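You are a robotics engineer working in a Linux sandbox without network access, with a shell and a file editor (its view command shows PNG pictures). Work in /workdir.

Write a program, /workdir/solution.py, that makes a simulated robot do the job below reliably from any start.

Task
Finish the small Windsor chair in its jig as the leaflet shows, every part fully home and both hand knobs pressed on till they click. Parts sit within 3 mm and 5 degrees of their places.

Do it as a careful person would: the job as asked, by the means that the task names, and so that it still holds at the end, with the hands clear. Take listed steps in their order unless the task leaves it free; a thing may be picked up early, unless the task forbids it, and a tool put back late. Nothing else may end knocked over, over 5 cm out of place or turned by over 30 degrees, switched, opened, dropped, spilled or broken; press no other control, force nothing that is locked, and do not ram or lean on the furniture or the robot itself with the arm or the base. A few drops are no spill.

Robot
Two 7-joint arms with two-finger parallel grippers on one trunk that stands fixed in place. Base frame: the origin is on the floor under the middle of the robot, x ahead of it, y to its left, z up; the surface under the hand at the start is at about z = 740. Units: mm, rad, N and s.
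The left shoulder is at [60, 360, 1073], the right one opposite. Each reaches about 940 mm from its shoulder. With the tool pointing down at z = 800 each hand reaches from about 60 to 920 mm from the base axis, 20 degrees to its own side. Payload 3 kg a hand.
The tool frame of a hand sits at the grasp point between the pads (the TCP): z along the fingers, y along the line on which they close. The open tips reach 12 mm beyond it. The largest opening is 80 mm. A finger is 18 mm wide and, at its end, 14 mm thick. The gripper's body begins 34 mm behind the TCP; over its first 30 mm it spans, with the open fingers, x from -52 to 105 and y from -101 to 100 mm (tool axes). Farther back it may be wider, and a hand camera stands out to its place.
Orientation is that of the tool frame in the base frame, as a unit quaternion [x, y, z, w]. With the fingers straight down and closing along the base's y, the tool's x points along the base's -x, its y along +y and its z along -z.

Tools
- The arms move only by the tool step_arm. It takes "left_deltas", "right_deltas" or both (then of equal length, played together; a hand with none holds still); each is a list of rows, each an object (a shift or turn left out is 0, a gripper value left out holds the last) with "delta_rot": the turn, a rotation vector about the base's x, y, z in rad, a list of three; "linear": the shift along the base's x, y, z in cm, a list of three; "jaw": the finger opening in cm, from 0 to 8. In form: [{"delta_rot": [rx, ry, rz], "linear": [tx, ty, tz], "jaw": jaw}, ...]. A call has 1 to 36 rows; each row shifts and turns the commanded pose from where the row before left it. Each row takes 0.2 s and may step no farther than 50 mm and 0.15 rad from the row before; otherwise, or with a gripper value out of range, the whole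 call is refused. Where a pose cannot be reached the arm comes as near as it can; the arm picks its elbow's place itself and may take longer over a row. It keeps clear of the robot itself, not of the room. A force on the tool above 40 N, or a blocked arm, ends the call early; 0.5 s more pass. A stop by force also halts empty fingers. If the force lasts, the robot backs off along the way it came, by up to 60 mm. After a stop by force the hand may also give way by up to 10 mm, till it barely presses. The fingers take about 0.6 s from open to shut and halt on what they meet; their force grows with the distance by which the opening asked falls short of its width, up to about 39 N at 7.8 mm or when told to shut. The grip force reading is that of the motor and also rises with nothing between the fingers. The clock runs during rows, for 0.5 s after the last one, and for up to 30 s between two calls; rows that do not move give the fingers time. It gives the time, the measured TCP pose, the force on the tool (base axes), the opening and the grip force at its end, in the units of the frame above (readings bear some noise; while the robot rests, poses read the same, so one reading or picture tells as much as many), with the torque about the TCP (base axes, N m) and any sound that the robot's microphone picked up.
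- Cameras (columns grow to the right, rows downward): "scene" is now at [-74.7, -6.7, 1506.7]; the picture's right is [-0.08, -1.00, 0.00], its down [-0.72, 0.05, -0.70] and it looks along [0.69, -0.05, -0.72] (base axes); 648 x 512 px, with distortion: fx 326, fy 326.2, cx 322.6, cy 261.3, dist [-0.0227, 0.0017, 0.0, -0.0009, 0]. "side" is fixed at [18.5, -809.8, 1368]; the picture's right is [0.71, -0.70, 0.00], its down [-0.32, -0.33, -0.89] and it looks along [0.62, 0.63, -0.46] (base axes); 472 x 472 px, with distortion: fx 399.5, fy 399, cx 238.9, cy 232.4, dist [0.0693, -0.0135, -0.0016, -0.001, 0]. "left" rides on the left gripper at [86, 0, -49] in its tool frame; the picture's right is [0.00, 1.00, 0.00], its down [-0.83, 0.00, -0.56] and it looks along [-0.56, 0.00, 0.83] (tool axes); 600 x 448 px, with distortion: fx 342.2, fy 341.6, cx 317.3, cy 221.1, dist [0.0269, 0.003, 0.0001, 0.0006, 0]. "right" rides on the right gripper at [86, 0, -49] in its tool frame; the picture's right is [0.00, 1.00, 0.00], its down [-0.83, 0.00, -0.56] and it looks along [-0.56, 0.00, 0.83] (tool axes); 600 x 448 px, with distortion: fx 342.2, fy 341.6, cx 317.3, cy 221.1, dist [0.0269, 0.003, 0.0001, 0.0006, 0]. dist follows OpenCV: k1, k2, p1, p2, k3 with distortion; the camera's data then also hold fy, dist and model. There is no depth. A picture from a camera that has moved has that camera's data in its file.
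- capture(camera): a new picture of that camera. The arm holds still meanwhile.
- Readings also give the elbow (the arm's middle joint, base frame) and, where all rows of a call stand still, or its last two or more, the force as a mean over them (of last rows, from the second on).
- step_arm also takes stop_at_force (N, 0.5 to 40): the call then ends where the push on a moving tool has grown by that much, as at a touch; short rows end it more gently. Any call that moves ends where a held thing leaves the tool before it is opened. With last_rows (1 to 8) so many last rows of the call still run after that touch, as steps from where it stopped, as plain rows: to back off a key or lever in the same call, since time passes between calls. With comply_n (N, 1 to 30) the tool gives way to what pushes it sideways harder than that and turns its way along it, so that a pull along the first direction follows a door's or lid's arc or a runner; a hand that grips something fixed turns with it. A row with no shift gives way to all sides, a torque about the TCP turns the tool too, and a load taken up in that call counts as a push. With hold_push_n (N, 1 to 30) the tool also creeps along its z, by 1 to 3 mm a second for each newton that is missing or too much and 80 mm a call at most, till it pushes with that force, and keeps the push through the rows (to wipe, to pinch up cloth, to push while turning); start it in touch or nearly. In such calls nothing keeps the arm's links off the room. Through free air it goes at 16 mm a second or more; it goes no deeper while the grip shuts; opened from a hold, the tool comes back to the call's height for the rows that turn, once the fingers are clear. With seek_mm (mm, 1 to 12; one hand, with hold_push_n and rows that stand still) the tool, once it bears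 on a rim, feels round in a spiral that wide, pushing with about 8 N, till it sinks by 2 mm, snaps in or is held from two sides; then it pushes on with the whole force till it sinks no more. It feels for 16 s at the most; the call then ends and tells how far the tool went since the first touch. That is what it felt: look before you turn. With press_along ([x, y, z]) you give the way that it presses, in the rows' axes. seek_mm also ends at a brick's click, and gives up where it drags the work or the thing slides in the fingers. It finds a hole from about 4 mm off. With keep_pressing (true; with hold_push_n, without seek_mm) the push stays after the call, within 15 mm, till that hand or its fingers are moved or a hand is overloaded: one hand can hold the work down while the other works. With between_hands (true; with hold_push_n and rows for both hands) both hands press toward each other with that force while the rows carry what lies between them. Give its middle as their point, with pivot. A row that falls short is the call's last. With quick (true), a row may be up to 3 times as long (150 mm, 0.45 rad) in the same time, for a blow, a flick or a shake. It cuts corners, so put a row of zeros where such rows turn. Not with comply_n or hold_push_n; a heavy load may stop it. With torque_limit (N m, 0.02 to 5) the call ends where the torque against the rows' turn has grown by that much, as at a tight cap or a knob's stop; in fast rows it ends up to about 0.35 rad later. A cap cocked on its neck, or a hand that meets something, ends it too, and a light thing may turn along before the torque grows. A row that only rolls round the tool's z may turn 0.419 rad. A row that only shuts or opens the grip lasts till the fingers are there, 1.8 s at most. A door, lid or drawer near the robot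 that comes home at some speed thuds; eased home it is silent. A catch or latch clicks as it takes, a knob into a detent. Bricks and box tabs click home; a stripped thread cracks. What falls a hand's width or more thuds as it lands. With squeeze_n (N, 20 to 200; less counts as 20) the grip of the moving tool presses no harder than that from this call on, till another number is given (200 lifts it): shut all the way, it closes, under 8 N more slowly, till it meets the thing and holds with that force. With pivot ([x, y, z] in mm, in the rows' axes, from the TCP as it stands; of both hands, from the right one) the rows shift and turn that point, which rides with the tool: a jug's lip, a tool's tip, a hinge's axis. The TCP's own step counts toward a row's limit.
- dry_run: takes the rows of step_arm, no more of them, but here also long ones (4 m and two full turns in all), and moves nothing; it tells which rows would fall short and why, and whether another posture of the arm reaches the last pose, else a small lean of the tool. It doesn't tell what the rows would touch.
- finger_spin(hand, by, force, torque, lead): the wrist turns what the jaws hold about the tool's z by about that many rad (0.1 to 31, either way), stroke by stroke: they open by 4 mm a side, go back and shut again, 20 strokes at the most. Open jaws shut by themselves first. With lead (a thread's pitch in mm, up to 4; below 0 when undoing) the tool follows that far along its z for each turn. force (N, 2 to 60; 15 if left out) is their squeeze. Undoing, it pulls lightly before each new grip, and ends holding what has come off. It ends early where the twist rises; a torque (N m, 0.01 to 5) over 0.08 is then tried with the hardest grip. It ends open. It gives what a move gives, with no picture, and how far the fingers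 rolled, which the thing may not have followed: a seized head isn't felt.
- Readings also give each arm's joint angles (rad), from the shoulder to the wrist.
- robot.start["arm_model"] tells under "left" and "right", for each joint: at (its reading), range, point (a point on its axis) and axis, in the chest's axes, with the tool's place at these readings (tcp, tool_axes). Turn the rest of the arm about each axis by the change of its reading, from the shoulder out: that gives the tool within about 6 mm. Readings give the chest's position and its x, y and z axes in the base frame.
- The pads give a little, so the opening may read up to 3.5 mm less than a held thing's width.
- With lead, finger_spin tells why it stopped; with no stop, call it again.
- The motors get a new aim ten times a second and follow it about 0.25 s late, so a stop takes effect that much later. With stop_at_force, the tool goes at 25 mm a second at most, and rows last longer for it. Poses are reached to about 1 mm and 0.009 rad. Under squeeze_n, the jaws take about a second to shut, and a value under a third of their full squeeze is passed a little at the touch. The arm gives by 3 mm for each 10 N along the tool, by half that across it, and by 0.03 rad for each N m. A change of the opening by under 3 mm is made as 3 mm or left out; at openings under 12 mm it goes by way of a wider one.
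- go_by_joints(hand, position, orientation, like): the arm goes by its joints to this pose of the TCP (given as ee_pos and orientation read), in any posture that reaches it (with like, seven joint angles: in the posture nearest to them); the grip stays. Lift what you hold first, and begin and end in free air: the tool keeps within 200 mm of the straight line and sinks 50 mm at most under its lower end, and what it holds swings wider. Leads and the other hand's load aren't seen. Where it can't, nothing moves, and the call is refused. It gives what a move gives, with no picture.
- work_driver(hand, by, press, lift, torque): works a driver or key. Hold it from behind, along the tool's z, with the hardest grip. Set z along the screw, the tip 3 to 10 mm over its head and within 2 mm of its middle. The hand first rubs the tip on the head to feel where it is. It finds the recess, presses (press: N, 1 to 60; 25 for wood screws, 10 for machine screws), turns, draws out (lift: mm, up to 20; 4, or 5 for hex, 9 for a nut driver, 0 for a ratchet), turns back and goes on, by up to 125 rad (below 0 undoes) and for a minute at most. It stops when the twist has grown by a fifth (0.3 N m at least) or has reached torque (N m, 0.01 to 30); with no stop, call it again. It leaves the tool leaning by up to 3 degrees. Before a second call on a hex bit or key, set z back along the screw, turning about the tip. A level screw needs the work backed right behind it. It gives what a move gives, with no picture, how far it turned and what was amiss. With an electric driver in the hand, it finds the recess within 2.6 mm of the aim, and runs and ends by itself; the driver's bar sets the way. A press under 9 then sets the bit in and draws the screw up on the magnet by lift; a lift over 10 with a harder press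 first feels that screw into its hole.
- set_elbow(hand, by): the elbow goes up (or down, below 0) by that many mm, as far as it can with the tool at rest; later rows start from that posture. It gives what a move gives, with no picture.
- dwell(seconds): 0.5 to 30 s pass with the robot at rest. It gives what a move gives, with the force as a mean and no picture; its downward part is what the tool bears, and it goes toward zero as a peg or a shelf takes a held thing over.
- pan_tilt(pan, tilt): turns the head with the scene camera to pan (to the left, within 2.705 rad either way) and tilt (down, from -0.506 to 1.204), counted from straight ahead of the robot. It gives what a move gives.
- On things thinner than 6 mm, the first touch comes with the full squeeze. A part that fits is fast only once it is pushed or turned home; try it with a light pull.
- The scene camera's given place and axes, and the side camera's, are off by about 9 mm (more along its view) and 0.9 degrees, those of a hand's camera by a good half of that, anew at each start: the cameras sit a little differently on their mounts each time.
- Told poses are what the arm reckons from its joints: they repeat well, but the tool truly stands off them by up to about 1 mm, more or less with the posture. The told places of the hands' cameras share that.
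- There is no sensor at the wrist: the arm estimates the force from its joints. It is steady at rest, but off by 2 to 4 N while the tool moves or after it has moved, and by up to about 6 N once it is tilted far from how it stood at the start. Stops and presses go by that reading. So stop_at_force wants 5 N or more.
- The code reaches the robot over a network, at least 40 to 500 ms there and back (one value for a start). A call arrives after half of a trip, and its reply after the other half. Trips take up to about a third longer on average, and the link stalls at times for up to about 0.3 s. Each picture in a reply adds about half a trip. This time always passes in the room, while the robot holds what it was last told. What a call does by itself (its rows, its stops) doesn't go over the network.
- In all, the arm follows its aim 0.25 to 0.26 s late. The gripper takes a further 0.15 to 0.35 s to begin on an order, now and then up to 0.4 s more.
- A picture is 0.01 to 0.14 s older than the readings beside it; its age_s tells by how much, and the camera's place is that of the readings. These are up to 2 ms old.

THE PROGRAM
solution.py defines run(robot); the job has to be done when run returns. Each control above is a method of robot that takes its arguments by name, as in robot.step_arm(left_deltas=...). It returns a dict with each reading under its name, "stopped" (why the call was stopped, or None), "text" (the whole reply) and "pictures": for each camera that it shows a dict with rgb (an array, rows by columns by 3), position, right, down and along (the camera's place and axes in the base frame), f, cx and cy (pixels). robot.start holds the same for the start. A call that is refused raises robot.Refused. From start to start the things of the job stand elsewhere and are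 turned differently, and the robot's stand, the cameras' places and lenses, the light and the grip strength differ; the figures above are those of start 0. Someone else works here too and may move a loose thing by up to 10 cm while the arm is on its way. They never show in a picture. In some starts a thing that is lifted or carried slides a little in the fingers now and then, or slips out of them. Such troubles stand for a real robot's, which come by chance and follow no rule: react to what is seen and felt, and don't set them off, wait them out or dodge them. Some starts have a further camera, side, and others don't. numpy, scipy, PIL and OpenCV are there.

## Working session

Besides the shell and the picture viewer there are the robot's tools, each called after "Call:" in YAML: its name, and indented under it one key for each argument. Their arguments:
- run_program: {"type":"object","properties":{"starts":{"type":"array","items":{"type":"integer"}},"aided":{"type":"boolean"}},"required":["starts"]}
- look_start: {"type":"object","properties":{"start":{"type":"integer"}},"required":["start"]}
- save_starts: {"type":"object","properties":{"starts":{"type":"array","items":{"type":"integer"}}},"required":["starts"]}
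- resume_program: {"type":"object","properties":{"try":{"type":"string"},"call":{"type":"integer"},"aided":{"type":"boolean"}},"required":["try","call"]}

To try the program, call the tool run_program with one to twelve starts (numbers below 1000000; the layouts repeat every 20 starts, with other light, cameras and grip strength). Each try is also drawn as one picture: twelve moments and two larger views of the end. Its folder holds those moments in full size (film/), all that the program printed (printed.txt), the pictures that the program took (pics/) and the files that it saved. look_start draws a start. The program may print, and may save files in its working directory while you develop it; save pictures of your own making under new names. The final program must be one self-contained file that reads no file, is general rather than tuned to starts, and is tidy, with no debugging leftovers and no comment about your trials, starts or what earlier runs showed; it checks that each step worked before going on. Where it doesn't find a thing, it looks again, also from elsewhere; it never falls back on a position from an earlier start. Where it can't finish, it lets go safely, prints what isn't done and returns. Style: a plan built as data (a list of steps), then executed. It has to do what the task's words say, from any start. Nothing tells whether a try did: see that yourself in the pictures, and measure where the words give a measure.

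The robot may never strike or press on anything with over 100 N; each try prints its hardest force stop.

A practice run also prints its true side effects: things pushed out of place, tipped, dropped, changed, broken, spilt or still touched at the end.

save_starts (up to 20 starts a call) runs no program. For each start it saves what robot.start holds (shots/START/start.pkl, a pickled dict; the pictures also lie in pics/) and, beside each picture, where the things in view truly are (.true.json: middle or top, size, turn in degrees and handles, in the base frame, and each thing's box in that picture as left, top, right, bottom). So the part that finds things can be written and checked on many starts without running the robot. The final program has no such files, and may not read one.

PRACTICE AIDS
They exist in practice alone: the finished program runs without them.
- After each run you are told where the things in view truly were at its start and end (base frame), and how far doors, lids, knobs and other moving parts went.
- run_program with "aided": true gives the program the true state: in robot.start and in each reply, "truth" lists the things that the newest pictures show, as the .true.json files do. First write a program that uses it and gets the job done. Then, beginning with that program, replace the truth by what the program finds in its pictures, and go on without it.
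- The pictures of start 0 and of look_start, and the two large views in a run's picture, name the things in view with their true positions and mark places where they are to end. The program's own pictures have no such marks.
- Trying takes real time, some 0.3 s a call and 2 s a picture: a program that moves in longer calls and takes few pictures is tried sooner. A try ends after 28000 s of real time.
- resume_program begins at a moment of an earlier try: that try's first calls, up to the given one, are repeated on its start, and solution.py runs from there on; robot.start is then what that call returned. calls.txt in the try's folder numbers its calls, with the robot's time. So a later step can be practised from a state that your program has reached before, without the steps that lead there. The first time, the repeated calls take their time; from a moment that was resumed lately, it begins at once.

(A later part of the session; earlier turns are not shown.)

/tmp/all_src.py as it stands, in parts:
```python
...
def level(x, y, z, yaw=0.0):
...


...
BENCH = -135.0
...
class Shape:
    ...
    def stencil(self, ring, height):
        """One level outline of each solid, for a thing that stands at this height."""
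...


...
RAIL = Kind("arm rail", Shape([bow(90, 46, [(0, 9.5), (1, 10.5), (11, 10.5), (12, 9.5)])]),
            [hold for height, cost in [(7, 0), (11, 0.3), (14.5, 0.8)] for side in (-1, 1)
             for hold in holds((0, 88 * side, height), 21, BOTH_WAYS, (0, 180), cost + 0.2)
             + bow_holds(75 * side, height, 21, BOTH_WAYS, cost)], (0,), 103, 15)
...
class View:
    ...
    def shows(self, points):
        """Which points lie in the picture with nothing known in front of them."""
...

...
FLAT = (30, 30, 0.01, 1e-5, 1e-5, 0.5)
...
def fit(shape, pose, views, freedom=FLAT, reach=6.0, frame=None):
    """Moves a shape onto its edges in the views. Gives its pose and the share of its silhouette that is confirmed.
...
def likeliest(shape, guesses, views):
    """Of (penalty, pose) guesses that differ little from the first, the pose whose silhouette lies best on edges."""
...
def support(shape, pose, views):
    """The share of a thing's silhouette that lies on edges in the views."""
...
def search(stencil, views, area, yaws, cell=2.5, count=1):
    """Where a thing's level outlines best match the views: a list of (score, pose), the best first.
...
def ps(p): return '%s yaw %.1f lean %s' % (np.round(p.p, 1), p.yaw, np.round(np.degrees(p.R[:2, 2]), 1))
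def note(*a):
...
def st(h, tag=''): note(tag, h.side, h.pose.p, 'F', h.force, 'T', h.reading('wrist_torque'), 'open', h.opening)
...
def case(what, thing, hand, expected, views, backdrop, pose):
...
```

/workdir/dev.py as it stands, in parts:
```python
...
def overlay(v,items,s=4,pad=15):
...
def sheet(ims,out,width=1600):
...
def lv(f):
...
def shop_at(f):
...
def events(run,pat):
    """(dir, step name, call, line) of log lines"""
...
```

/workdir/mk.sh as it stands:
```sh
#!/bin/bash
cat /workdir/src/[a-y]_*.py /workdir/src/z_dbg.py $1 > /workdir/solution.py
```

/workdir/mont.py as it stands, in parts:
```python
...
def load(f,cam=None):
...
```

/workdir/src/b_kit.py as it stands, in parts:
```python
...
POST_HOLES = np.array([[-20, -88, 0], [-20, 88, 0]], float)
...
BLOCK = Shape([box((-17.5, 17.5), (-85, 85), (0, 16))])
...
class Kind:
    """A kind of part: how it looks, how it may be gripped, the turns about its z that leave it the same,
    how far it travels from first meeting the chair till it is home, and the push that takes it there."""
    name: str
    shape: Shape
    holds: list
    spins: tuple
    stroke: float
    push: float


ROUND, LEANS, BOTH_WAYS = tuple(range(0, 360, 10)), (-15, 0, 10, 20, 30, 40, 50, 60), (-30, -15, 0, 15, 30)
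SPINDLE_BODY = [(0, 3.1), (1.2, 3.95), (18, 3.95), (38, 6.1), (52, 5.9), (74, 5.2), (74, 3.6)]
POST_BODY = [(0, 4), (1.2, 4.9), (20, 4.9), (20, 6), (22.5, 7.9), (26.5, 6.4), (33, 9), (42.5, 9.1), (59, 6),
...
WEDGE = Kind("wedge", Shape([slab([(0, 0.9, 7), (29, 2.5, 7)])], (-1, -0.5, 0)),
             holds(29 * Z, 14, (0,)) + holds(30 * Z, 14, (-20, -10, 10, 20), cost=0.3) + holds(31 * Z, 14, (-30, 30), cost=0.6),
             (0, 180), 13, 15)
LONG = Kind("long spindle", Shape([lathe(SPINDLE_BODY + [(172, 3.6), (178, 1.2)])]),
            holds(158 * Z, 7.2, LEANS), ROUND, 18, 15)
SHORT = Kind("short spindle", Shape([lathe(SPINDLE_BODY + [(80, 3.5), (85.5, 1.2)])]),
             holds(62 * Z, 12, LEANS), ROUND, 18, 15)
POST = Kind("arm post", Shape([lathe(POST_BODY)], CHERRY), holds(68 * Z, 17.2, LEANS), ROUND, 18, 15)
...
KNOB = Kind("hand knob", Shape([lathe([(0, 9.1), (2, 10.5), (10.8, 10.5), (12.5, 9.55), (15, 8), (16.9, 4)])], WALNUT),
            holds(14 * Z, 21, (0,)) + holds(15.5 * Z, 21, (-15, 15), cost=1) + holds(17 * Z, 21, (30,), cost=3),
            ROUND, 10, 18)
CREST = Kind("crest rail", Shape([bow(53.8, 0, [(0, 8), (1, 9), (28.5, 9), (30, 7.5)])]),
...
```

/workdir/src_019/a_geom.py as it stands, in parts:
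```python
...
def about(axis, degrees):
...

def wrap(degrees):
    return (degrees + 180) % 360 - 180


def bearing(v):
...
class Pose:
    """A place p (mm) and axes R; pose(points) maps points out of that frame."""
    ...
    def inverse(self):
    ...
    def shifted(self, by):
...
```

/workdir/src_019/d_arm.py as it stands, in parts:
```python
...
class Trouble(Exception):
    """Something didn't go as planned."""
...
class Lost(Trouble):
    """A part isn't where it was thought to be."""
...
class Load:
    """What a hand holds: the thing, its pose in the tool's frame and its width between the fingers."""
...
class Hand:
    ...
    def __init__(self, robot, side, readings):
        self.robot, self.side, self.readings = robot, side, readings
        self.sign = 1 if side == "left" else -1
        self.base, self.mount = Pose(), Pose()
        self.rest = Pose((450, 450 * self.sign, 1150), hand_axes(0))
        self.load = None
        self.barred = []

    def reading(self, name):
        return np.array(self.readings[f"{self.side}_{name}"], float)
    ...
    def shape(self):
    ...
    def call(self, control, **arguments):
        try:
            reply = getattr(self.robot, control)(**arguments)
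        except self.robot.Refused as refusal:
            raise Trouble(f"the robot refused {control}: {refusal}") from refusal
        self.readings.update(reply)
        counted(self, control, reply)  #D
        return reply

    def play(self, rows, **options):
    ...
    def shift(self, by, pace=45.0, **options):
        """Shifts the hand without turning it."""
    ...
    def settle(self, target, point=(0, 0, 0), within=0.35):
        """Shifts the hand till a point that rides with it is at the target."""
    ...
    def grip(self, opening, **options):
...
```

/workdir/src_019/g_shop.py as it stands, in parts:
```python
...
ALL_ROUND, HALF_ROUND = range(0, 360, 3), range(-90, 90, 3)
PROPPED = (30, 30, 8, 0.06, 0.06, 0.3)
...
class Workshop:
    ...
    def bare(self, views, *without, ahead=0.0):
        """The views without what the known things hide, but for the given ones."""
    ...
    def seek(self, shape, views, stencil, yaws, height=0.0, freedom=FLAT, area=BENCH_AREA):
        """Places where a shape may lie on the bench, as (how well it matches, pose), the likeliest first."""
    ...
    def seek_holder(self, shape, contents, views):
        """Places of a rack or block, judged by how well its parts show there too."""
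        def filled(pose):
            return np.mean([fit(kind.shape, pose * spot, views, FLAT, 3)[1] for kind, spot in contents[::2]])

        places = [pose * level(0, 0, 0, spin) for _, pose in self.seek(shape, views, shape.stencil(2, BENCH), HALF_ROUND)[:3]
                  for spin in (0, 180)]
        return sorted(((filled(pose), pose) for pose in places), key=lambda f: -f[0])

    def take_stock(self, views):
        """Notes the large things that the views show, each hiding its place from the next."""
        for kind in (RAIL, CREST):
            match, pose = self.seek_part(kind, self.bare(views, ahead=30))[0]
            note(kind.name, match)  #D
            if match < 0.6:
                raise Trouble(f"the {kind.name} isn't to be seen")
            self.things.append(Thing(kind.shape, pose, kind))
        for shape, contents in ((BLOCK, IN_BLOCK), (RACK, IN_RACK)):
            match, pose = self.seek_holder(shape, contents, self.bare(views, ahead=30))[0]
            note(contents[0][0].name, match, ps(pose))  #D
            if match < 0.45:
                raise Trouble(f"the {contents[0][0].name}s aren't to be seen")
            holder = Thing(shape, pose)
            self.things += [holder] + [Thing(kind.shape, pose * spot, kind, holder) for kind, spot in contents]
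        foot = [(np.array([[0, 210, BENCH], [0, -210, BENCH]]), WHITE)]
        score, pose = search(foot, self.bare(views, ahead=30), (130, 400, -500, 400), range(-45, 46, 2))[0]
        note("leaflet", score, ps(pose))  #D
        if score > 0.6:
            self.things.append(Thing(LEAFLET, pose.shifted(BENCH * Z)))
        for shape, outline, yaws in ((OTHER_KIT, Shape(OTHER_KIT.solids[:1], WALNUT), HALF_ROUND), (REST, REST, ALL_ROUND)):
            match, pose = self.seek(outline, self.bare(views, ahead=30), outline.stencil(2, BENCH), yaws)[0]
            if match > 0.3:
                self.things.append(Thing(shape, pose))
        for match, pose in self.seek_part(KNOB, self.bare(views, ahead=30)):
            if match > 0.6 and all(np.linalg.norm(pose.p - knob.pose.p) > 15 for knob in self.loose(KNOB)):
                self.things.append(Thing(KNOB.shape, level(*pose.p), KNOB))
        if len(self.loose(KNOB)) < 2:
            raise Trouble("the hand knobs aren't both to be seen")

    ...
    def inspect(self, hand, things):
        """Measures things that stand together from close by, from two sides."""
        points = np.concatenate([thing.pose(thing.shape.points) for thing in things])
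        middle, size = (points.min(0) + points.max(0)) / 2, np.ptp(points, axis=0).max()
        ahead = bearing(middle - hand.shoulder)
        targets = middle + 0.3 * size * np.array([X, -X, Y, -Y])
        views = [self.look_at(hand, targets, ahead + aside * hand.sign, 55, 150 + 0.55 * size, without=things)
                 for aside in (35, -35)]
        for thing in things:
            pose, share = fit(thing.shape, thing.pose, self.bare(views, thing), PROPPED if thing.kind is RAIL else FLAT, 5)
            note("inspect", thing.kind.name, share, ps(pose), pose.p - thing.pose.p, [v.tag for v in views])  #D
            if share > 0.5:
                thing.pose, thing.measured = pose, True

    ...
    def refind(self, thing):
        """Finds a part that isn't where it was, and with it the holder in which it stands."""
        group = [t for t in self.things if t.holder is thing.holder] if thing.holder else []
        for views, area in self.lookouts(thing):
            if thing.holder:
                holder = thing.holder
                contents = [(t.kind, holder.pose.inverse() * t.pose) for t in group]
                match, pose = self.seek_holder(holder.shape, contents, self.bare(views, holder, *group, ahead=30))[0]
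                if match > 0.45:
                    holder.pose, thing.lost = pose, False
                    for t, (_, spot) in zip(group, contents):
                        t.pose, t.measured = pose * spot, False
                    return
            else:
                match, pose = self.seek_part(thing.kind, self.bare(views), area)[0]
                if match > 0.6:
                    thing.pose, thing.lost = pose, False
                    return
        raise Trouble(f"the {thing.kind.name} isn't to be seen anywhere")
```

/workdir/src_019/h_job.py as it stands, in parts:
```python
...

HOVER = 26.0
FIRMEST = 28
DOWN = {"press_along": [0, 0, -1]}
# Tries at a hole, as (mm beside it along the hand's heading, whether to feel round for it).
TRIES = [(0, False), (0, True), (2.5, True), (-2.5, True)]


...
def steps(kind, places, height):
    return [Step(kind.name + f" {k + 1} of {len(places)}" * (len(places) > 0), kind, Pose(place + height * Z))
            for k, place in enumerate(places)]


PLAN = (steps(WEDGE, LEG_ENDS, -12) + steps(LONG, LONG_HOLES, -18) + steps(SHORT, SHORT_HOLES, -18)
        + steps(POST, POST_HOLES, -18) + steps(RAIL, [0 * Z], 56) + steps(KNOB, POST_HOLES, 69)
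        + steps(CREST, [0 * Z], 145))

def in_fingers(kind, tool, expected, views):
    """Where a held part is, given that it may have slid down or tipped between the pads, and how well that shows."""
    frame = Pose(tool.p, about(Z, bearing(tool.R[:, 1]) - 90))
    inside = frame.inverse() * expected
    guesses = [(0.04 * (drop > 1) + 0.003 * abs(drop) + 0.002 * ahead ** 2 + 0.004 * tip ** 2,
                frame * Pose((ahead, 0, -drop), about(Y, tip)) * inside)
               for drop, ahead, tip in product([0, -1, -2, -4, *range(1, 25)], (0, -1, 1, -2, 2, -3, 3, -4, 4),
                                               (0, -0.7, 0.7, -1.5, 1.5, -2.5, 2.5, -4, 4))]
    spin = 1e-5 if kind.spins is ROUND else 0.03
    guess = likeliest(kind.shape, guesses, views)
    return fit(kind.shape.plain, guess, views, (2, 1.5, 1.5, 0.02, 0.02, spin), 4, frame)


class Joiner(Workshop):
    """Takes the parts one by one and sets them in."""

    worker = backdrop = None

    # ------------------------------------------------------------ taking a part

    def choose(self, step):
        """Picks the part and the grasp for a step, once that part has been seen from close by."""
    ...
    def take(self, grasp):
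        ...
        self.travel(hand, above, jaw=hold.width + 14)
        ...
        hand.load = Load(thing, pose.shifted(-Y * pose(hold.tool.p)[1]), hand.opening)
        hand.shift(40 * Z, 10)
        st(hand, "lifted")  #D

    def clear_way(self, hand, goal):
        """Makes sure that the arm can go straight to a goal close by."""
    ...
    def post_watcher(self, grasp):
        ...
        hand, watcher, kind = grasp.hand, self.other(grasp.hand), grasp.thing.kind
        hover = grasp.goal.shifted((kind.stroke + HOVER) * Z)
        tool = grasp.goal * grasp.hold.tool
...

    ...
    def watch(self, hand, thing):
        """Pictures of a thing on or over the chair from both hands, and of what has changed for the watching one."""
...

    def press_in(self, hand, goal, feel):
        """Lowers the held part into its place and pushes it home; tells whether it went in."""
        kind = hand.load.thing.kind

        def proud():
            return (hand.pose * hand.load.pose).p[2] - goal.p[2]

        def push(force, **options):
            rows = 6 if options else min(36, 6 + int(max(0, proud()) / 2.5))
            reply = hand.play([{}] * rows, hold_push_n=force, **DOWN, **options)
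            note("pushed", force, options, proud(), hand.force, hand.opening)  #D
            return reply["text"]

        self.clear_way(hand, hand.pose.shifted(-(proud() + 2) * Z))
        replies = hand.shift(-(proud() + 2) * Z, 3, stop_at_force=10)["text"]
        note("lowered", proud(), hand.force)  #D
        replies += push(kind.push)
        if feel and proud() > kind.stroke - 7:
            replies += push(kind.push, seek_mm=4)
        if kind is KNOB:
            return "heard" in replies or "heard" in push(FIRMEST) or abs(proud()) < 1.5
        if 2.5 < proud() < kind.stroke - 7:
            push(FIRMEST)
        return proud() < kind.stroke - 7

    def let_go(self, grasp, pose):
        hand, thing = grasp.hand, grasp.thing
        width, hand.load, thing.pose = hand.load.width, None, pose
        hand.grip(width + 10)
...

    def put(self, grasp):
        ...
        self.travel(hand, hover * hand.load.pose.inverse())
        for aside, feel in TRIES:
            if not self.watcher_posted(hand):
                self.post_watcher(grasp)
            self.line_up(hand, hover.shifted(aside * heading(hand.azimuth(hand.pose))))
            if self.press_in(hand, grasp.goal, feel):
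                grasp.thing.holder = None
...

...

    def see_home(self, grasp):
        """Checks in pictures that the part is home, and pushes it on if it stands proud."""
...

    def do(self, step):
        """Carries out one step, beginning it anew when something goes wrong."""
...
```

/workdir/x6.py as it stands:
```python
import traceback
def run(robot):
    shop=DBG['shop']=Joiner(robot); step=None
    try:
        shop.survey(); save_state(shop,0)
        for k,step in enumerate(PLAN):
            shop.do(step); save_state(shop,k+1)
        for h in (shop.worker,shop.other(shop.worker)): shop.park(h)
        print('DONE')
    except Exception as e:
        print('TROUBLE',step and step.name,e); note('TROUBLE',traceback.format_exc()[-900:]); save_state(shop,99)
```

```bash
cd /workdir; python3 - <<'E'
import re
s=open('src/h_job.py').read()
a=s.index("def in_fingers"); b=s.index("class Joiner")
s=s[:a]+'''def in_fingers(kind, tool, expected, views):
    """Where a held part is, given that it may have slid or tipped between the pads, and how well that shows."""
    frame = Pose(tool.p, about(Z, bearing(tool.R[:, 1]) - 90))
    inside = frame.inverse() * expected
    freedom = (2, 1.5, 1.5, 0.02, 0.02, 1e-5 if kind.spins is ROUND else 0.03)
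    found = []
    for drops in SLIDES:
        guesses = [(0.002 * ahead ** 2 + 0.008 * abs(tip), frame * Pose((ahead, 0, -drop), about(Y, tip)) * inside)
                   for drop, ahead, tip in product(drops, either_way(1, 2, 3, 4), either_way(0.7, 1.5, 2.5, 4, 6, 8))]
        found.append(fit(kind.shape.plain, likeliest(kind.shape, guesses, views), views, freedom, 4, frame))
    return max(found, key=lambda f: f[1] - min(0.04, 0.01 * abs(f[0].p[2] - expected.p[2])))


'''+s[b:]
s=s.replace('''HOVER = 26.0
''','').replace('''# Tries at a hole, as (mm beside it along the hand's heading, whether to feel round for it).
TRIES = [(0, False), (0, True), (2.5, True), (-2.5, True)]
''','''# How far a part may have slid down between the fingers, in ranges that are tried one by one.
SLIDES = [(0, -1, 1), range(2, 7), range(7, 12), range(12, 18), range(18, 26), range(-2, -8, -1)]
''')
s=s.replace("(len(places) > 0)","(len(places) > 0)")
s=s.replace("(kind.stroke + HOVER) * Z","(kind.stroke + kind.hover) * Z")
a=s.index("    def press_in"); b=s.index("    def let_go")
s=s[:a]+'''    def press_in(self, hand, goal, feel):
        """Lowers the held part into its place and pushes it home; tells whether it went in."""
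        kind = hand.load.thing.kind

        def proud():
            return (hand.pose * hand.load.pose).p[2] - goal.p[2]

        def push(force, **options):
            rows = 6 if options else min(36, 6 + int(max(0, proud()) / 2.5))
            hand.play([{}] * rows, hold_push_n=force, **DOWN, **options)
            note("pushed", force, options, proud(), hand.force, hand.opening)  #D

        way = proud() + 2
        self.clear_way(hand, hand.pose.shifted(-way * Z))
        hand.shift(-way * Z, way / 25, stop_at_force=8)
        note("lowered", proud(), hand.force)  #D
        if proud() > kind.entered:
            push(10)
        if proud() > kind.entered and feel:
            push(kind.push, seek_mm=4)
        if proud() > kind.entered and not hand.clicked:
            return False
        push(kind.push)
        if proud() > 2.5 and not hand.clicked:
            push(FIRMEST)
        return True

'''+s[b:]
s=s.replace('''        for aside, feel in TRIES:
''','''        for attempt, aside in enumerate([0] + either_way(1.2, 2.4)):
''').replace("if self.press_in(hand, grasp.goal, feel):","if self.press_in(hand, grasp.goal, attempt > 0 and kind in (LONG, SHORT, POST)):")
a=s.index("    def see_home"); b=s.index("    def do(")
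s=s[:a]+'''    def press_with_tips(self, grasp):
        """Presses a knob down with the shut fingers."""
        hand = grasp.hand
        above, tip = hand.pose.p, np.array([9 * np.clip(-4 * hand.pose.R[2, 0], -1, 1), 0, 12])
        hand.grip(0)
        hand.settle(grasp.goal.p + 26 * Z, tip)
        hand.shift(-10 * Z, 1.5, stop_at_force=8)
        for force in (18, FIRMEST):
            if not hand.clicked:
                hand.play([{}] * 8, hold_push_n=force, **DOWN)
                note("poked", force, hand.pose(tip), hand.force)  #D
        hand.shift(above - hand.pose.p, 20)
        hand.grip(grasp.hold.width + 10)

    def press_in_grip(self, grasp, proud):
        """Grips a part that stands proud again and pushes it on."""
        hand = grasp.hand
        tool = (grasp.goal * grasp.hold.tool).shifted(proud * Z)
        hand.shift((tool.p[2] - hand.pose.p[2]) * Z, 5, stop_at_force=8)
        hand.grip(0)
        hand.load = Load(grasp.thing, grasp.hold.tool.inverse(), hand.opening)
        hand.play([{}] * 24, hold_push_n=FIRMEST, **DOWN)
        self.let_go(grasp, grasp.goal)

    def see_home(self, grasp):
        """Checks in pictures that the part is home, and that a knob has clicked; presses it on if not."""
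        hand, thing, kind = grasp.hand, grasp.thing, grasp.thing.kind
        for _ in range(4):
            views = self.watch(hand, thing)
            guess = likeliest(kind.shape, [(0.02 * (h > 1), grasp.goal.shifted((x, y, h))) for h, x, y
                                           in product(range(kind.stroke), either_way(1), either_way(1))], views)
            pose, share = fit(kind.shape.plain, guess, views, (1.5, 1.5, 1.5, 0.01, 0.01, 0.01), 4)
            proud = pose.p[2] - grasp.goal.p[2]
            case("set", thing, hand, grasp.goal, views, self.backdrop, pose)  #D
            note("set", share, ps(pose), "off", pose.p - grasp.goal.p, [round(support(thing.shape, pose, [v]), 2) for v in views])  #D
            if share < 0.4:
                raise Lost(thing, "isn't in its place")
            if hand.clicked if kind is KNOB else proud < 2:
                thing.home = True
                return
            if kind is KNOB:
                self.press_with_tips(grasp)
            else:
                self.press_in_grip(grasp, proud)
        raise Trouble(f"the {kind.name} won't go fully home")

'''+s[b:]
s=s.replace("steps(KNOB, POST_HOLES, 69)","steps(KNOB, POST_HOLES, 68)")
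s=s.replace('''        hand.shift(40 * Z, 10)
        st(hand''','''        hand.clicked = False
        hand.shift(40 * Z, 10)
        st(hand''')
open('src/h_job.py','w').write(s)

s=open('src/a_geom.py').read()
s=s.replace('''def wrap(''','''def either_way(*amounts):
    return [0] + [sign * amount for amount in amounts for sign in (1, -1)]


def wrap(''')
open('src/a_geom.py','w').write(s)

s=open('src/d_arm.py').read()
s=s.replace('''        self.barred = []
''','''        self.barred = []
        self.clicked = False
''').replace('''        self.readings.update(reply)
''','''        self.readings.update(reply)
        self.clicked |= any(sound in str(reply.get("heard")) for sound in ("snap", "click"))
''')
open('src/d_arm.py','w').write(s)

s=open('src/b_kit.py').read()
s=s.replace('''    how far it travels from first meeting the chair till it is home, and the push that takes it there."""''','''    how far it travels from first meeting the chair till it is home, the push that takes it there,
    and how high over the chair it is lined up."""''').replace('''    stroke: float
    push: float
''','''    stroke: int
    push: float
    hover: float = 26.0

    @property
    def entered(self):
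        """A part that stands less proud than this is surely in its hole."""
        return self.stroke - 6
''').replace("(0, 180), 13, 15)","(0, 180), 12, 15, hover=14)").replace("ROUND, 10, 18)","ROUND, 9, 18, hover=16)")
s=s.replace("(74, 3.6)]","(74, 3.55)]").replace("[(172, 3.6), (178, 1.2)]","[(172, 3.55), (178, 1.2)]")
open('src/b_kit.py','w').write(s)
E
cat > t.py <<'E'
from dev import *
d='runs/019_start112/'
sh=shop_at(d+'state088.pkl'); ims=[]
W=[t for t in sh.things if t.kind is WEDGE]
for n in (91,95):
    v=lv(d+'p%03d.pkl'%n); ims.append(overlay(v,[(t.shape,t.pose) for t in W]+[(BLOCK,W[0].holder.pose)],s=2,pad=15))
sheet(ims,'v/a.png',1500)
E
python3 t.py; grep -E "seek|wedge" runs/019_start112/log.txt | head -5 | cut -c1-150
```

```text
[88 76s cpu6] seek [(0.84, [84, -322, -127], 177), (0.56, [79, -310, -128], -132), (0.53, [76, -335, -126], 119)]
[88 76s cpu8] seek [(0.82, [-103, -293, -135], -124), (0.57, [-99, -297, -135], -145), (0.55, [-109, -291, -135], -100)]
[88 76s cpu9] seek [(0.84, [-168, 220, -135], 5), (0.68, [-168, 228, -135], 5), (0.67, [-167, 214, -135], 5)]
[88 76s cpu10] wedge 0.83 [-167.2  213.7 -135. ] yaw -174.9 lean [0. 0.]
[88 76s cpu12] seek [(0.7, [-10, 291, -135], -3), (0.46, [-9, 309, -135], -3), (0.41, [22, 254, -135], 87)]
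```

View /workdir/v/a.png

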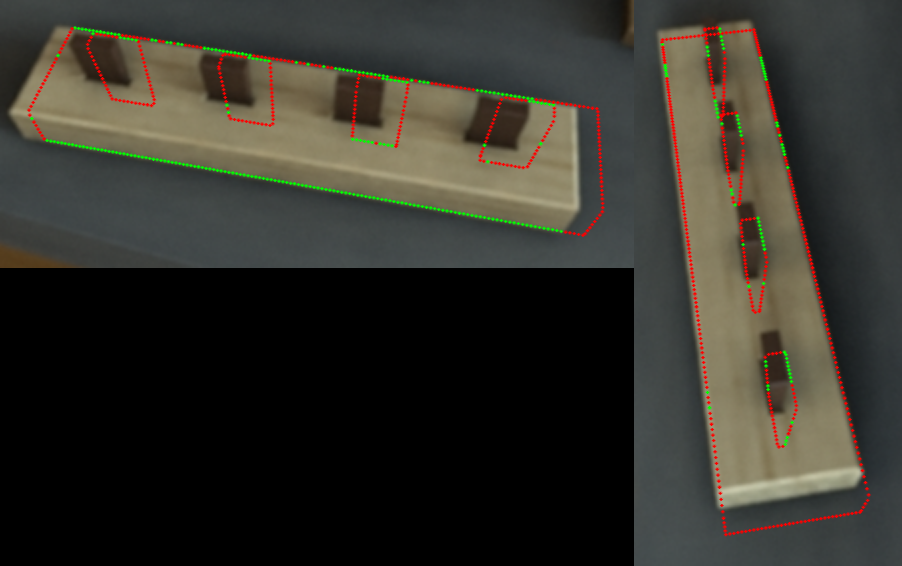

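```bash
cd /workdir; cat > t.py <<'E'
from dev import *
D={}
for d,name,c,l in events('019*',' inspect '):
    m=re.search(r'inspect (\D+) ([\d.]+)',l); D.setdefault(m.group(1),[]).append(float(m.group(2)))
for k,v in D.items(): print(k,np.sort(v)[:8],np.median(v))
D={}
for d,name,c,l in events('019*','before grip'):
    D.setdefault(name[:-7],[]).append(float(l.split('grip')[1].split()[0]))
for k,v in D.items(): print('bg',k,np.sort(v)[:8],np.median(v))
E
python3 t.py
python3 - <<'E'
s=open('/workdir/src/g_shop.py').read()
old=s[s.index("        places = [pose * level(0, 0, 0, spin)"):s.index("    def take_stock")]
s=s.replace(old,'''        places = [(match, pose * level(0, 0, 0, spin)) for spin in (0, 180)
                  for match, pose in self.seek(shape, views, shape.stencil(2, BENCH), HALF_ROUND)[:3]]
        return max(((0.4 * match + 0.6 * filled(pose), pose) for match, pose in places), key=lambda f: f[0])

''').replace('''        places = [(match, pose * level(0, 0, 0, spin)) for spin in (0, 180)
                  for match, pose in self.seek(shape, views, shape.stencil(2, BENCH), HALF_ROUND)[:3]]
''','''        places = [(match, pose * level(0, 0, 0, spin)) for (match, pose), spin
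                  in product(self.seek(shape, views, shape.stencil(2, BENCH), HALF_ROUND)[:3], (0, 180))]
''').replace('''"""Places of a rack or block, judged by how well its parts show there too."""''','''"""The likeliest place of a rack or block, judged by how well its parts show there too."""''')
s=s.replace("self.bare(views, ahead=30))[0]\n            note(contents","self.bare(views, ahead=30))\n            note(contents").replace("holder, *group, ahead=30))[0]","holder, *group, ahead=30))")
open('/workdir/src/g_shop.py','w').write(s)
E
grep -n "seek_holder" src/g_shop.py
```

```text
wedge [0.27 0.53 0.55 0.56 0.6  0.62 0.67 0.69] 0.885
long spindle [0.77 0.79 0.9  0.91 0.91 0.92 0.93 0.93] 0.97
short spindle [0.59 0.6  0.71 0.78 0.83 0.89 0.9  0.9 ] 0.945
arm post [0.79 0.84 0.87 0.91 0.92 0.92 0.93 0.93] 0.93
arm rail [0.9  0.94 0.95 0.96 0.96 0.98 0.98 0.98] 0.96
hand knob [0.67 0.67 0.73 0.74 0.75 0.76 0.79 0.83] 0.85
crest rail [0.87 0.91 0.92 0.95 0.95 0.97 0.98 0.98] 0.97
bg wedge [0.57 0.59 0.63 0.64 0.76 0.77 0.82 0.86] 0.93
bg long spindle [0.91 0.96 0.96 0.97 0.97 0.97 0.97 0.97] 0.99
bg short spindle [0.65 0.8  0.81 0.83 0.83 0.84 0.84 0.84] 0.895
bg arm post [0.91 0.93 0.95 0.95 0.96 0.97 0.97 0.97] 0.985
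bg arm rail [0.78 0.82 0.82 0.82 0.83 0.84 0.86 0.87] 0.885
bg hand knob [0.58 0.61 0.62 0.64 0.64 0.66 0.68 0.68] 0.77
bg crest rail [0.   0.   0.84 0.86 0.91 0.91 0.95 0.96] 0.975
146:    def seek_holder(self, shape, contents, views):
164:            match, pose = self.seek_holder(shape, contents, self.bare(views, ahead=30))
237:                match, pose = self.seek_holder(holder.shape, contents, self.bare(views, holder, *group, ahead=30))
```

```bash
cd /workdir; python3 - <<'E'
s=open('/workdir/src/g_shop.py').read()
old='''            pose, share = fit(thing.shape, thing.pose, self.bare(views, thing), PROPPED if thing.kind is RAIL else FLAT, 5)
'''
new='''            clear, freedom = self.bare(views, thing), PROPPED if thing.kind is RAIL else FLAT
            pose, share = max((fit(thing.shape, thing.pose, clear, freedom, reach) for reach in (5, 11)), key=lambda f: f[1])
'''
assert old in s
open('/workdir/src/g_shop.py','w').write(s.replace(old,new))
E
cat > t.py <<'E'
from dev import *
d='runs/019_start112/'
sh=shop_at(d+'state088.pkl')
vs=[lv(d+'p%03d.pkl'%n) for n in (91,95)]
for t in sh.things:
    if t.kind is WEDGE: print([(ps(p),round(s,2)) for p,s in (fit(t.shape,t.pose,sh.bare(vs,t),FLAT,r) for r in (5,11))])
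E
python3 t.py; ./mk.sh x6.py; python3 -c "import solution"
```

```text
[('[-173.3  275.  -130. ] yaw -174.8 lean [0. 0.]', 0.58), ('[-173.3  279.3 -130. ] yaw -173.3 lean [0. 0.]', 0.85)]
[('[-169.9  236.2 -130. ] yaw -175.4 lean [0. 0.]', 0.54), ('[-169.9  239.6 -130. ] yaw -173.5 lean [-0.  0.]', 0.97)]
[('[-166.4  197.1 -130. ] yaw -175.5 lean [0. 0.]', 0.48), ('[-166.3  199.9 -130. ] yaw -173.3 lean [-0.  0.]', 0.94)]
[('[-162.7  154.6 -130. ] yaw -175.3 lean [0. 0.]', 0.36), ('[-162.7  160.2 -130. ] yaw -174.6 lean [0. 0.]', 0.87)]
```

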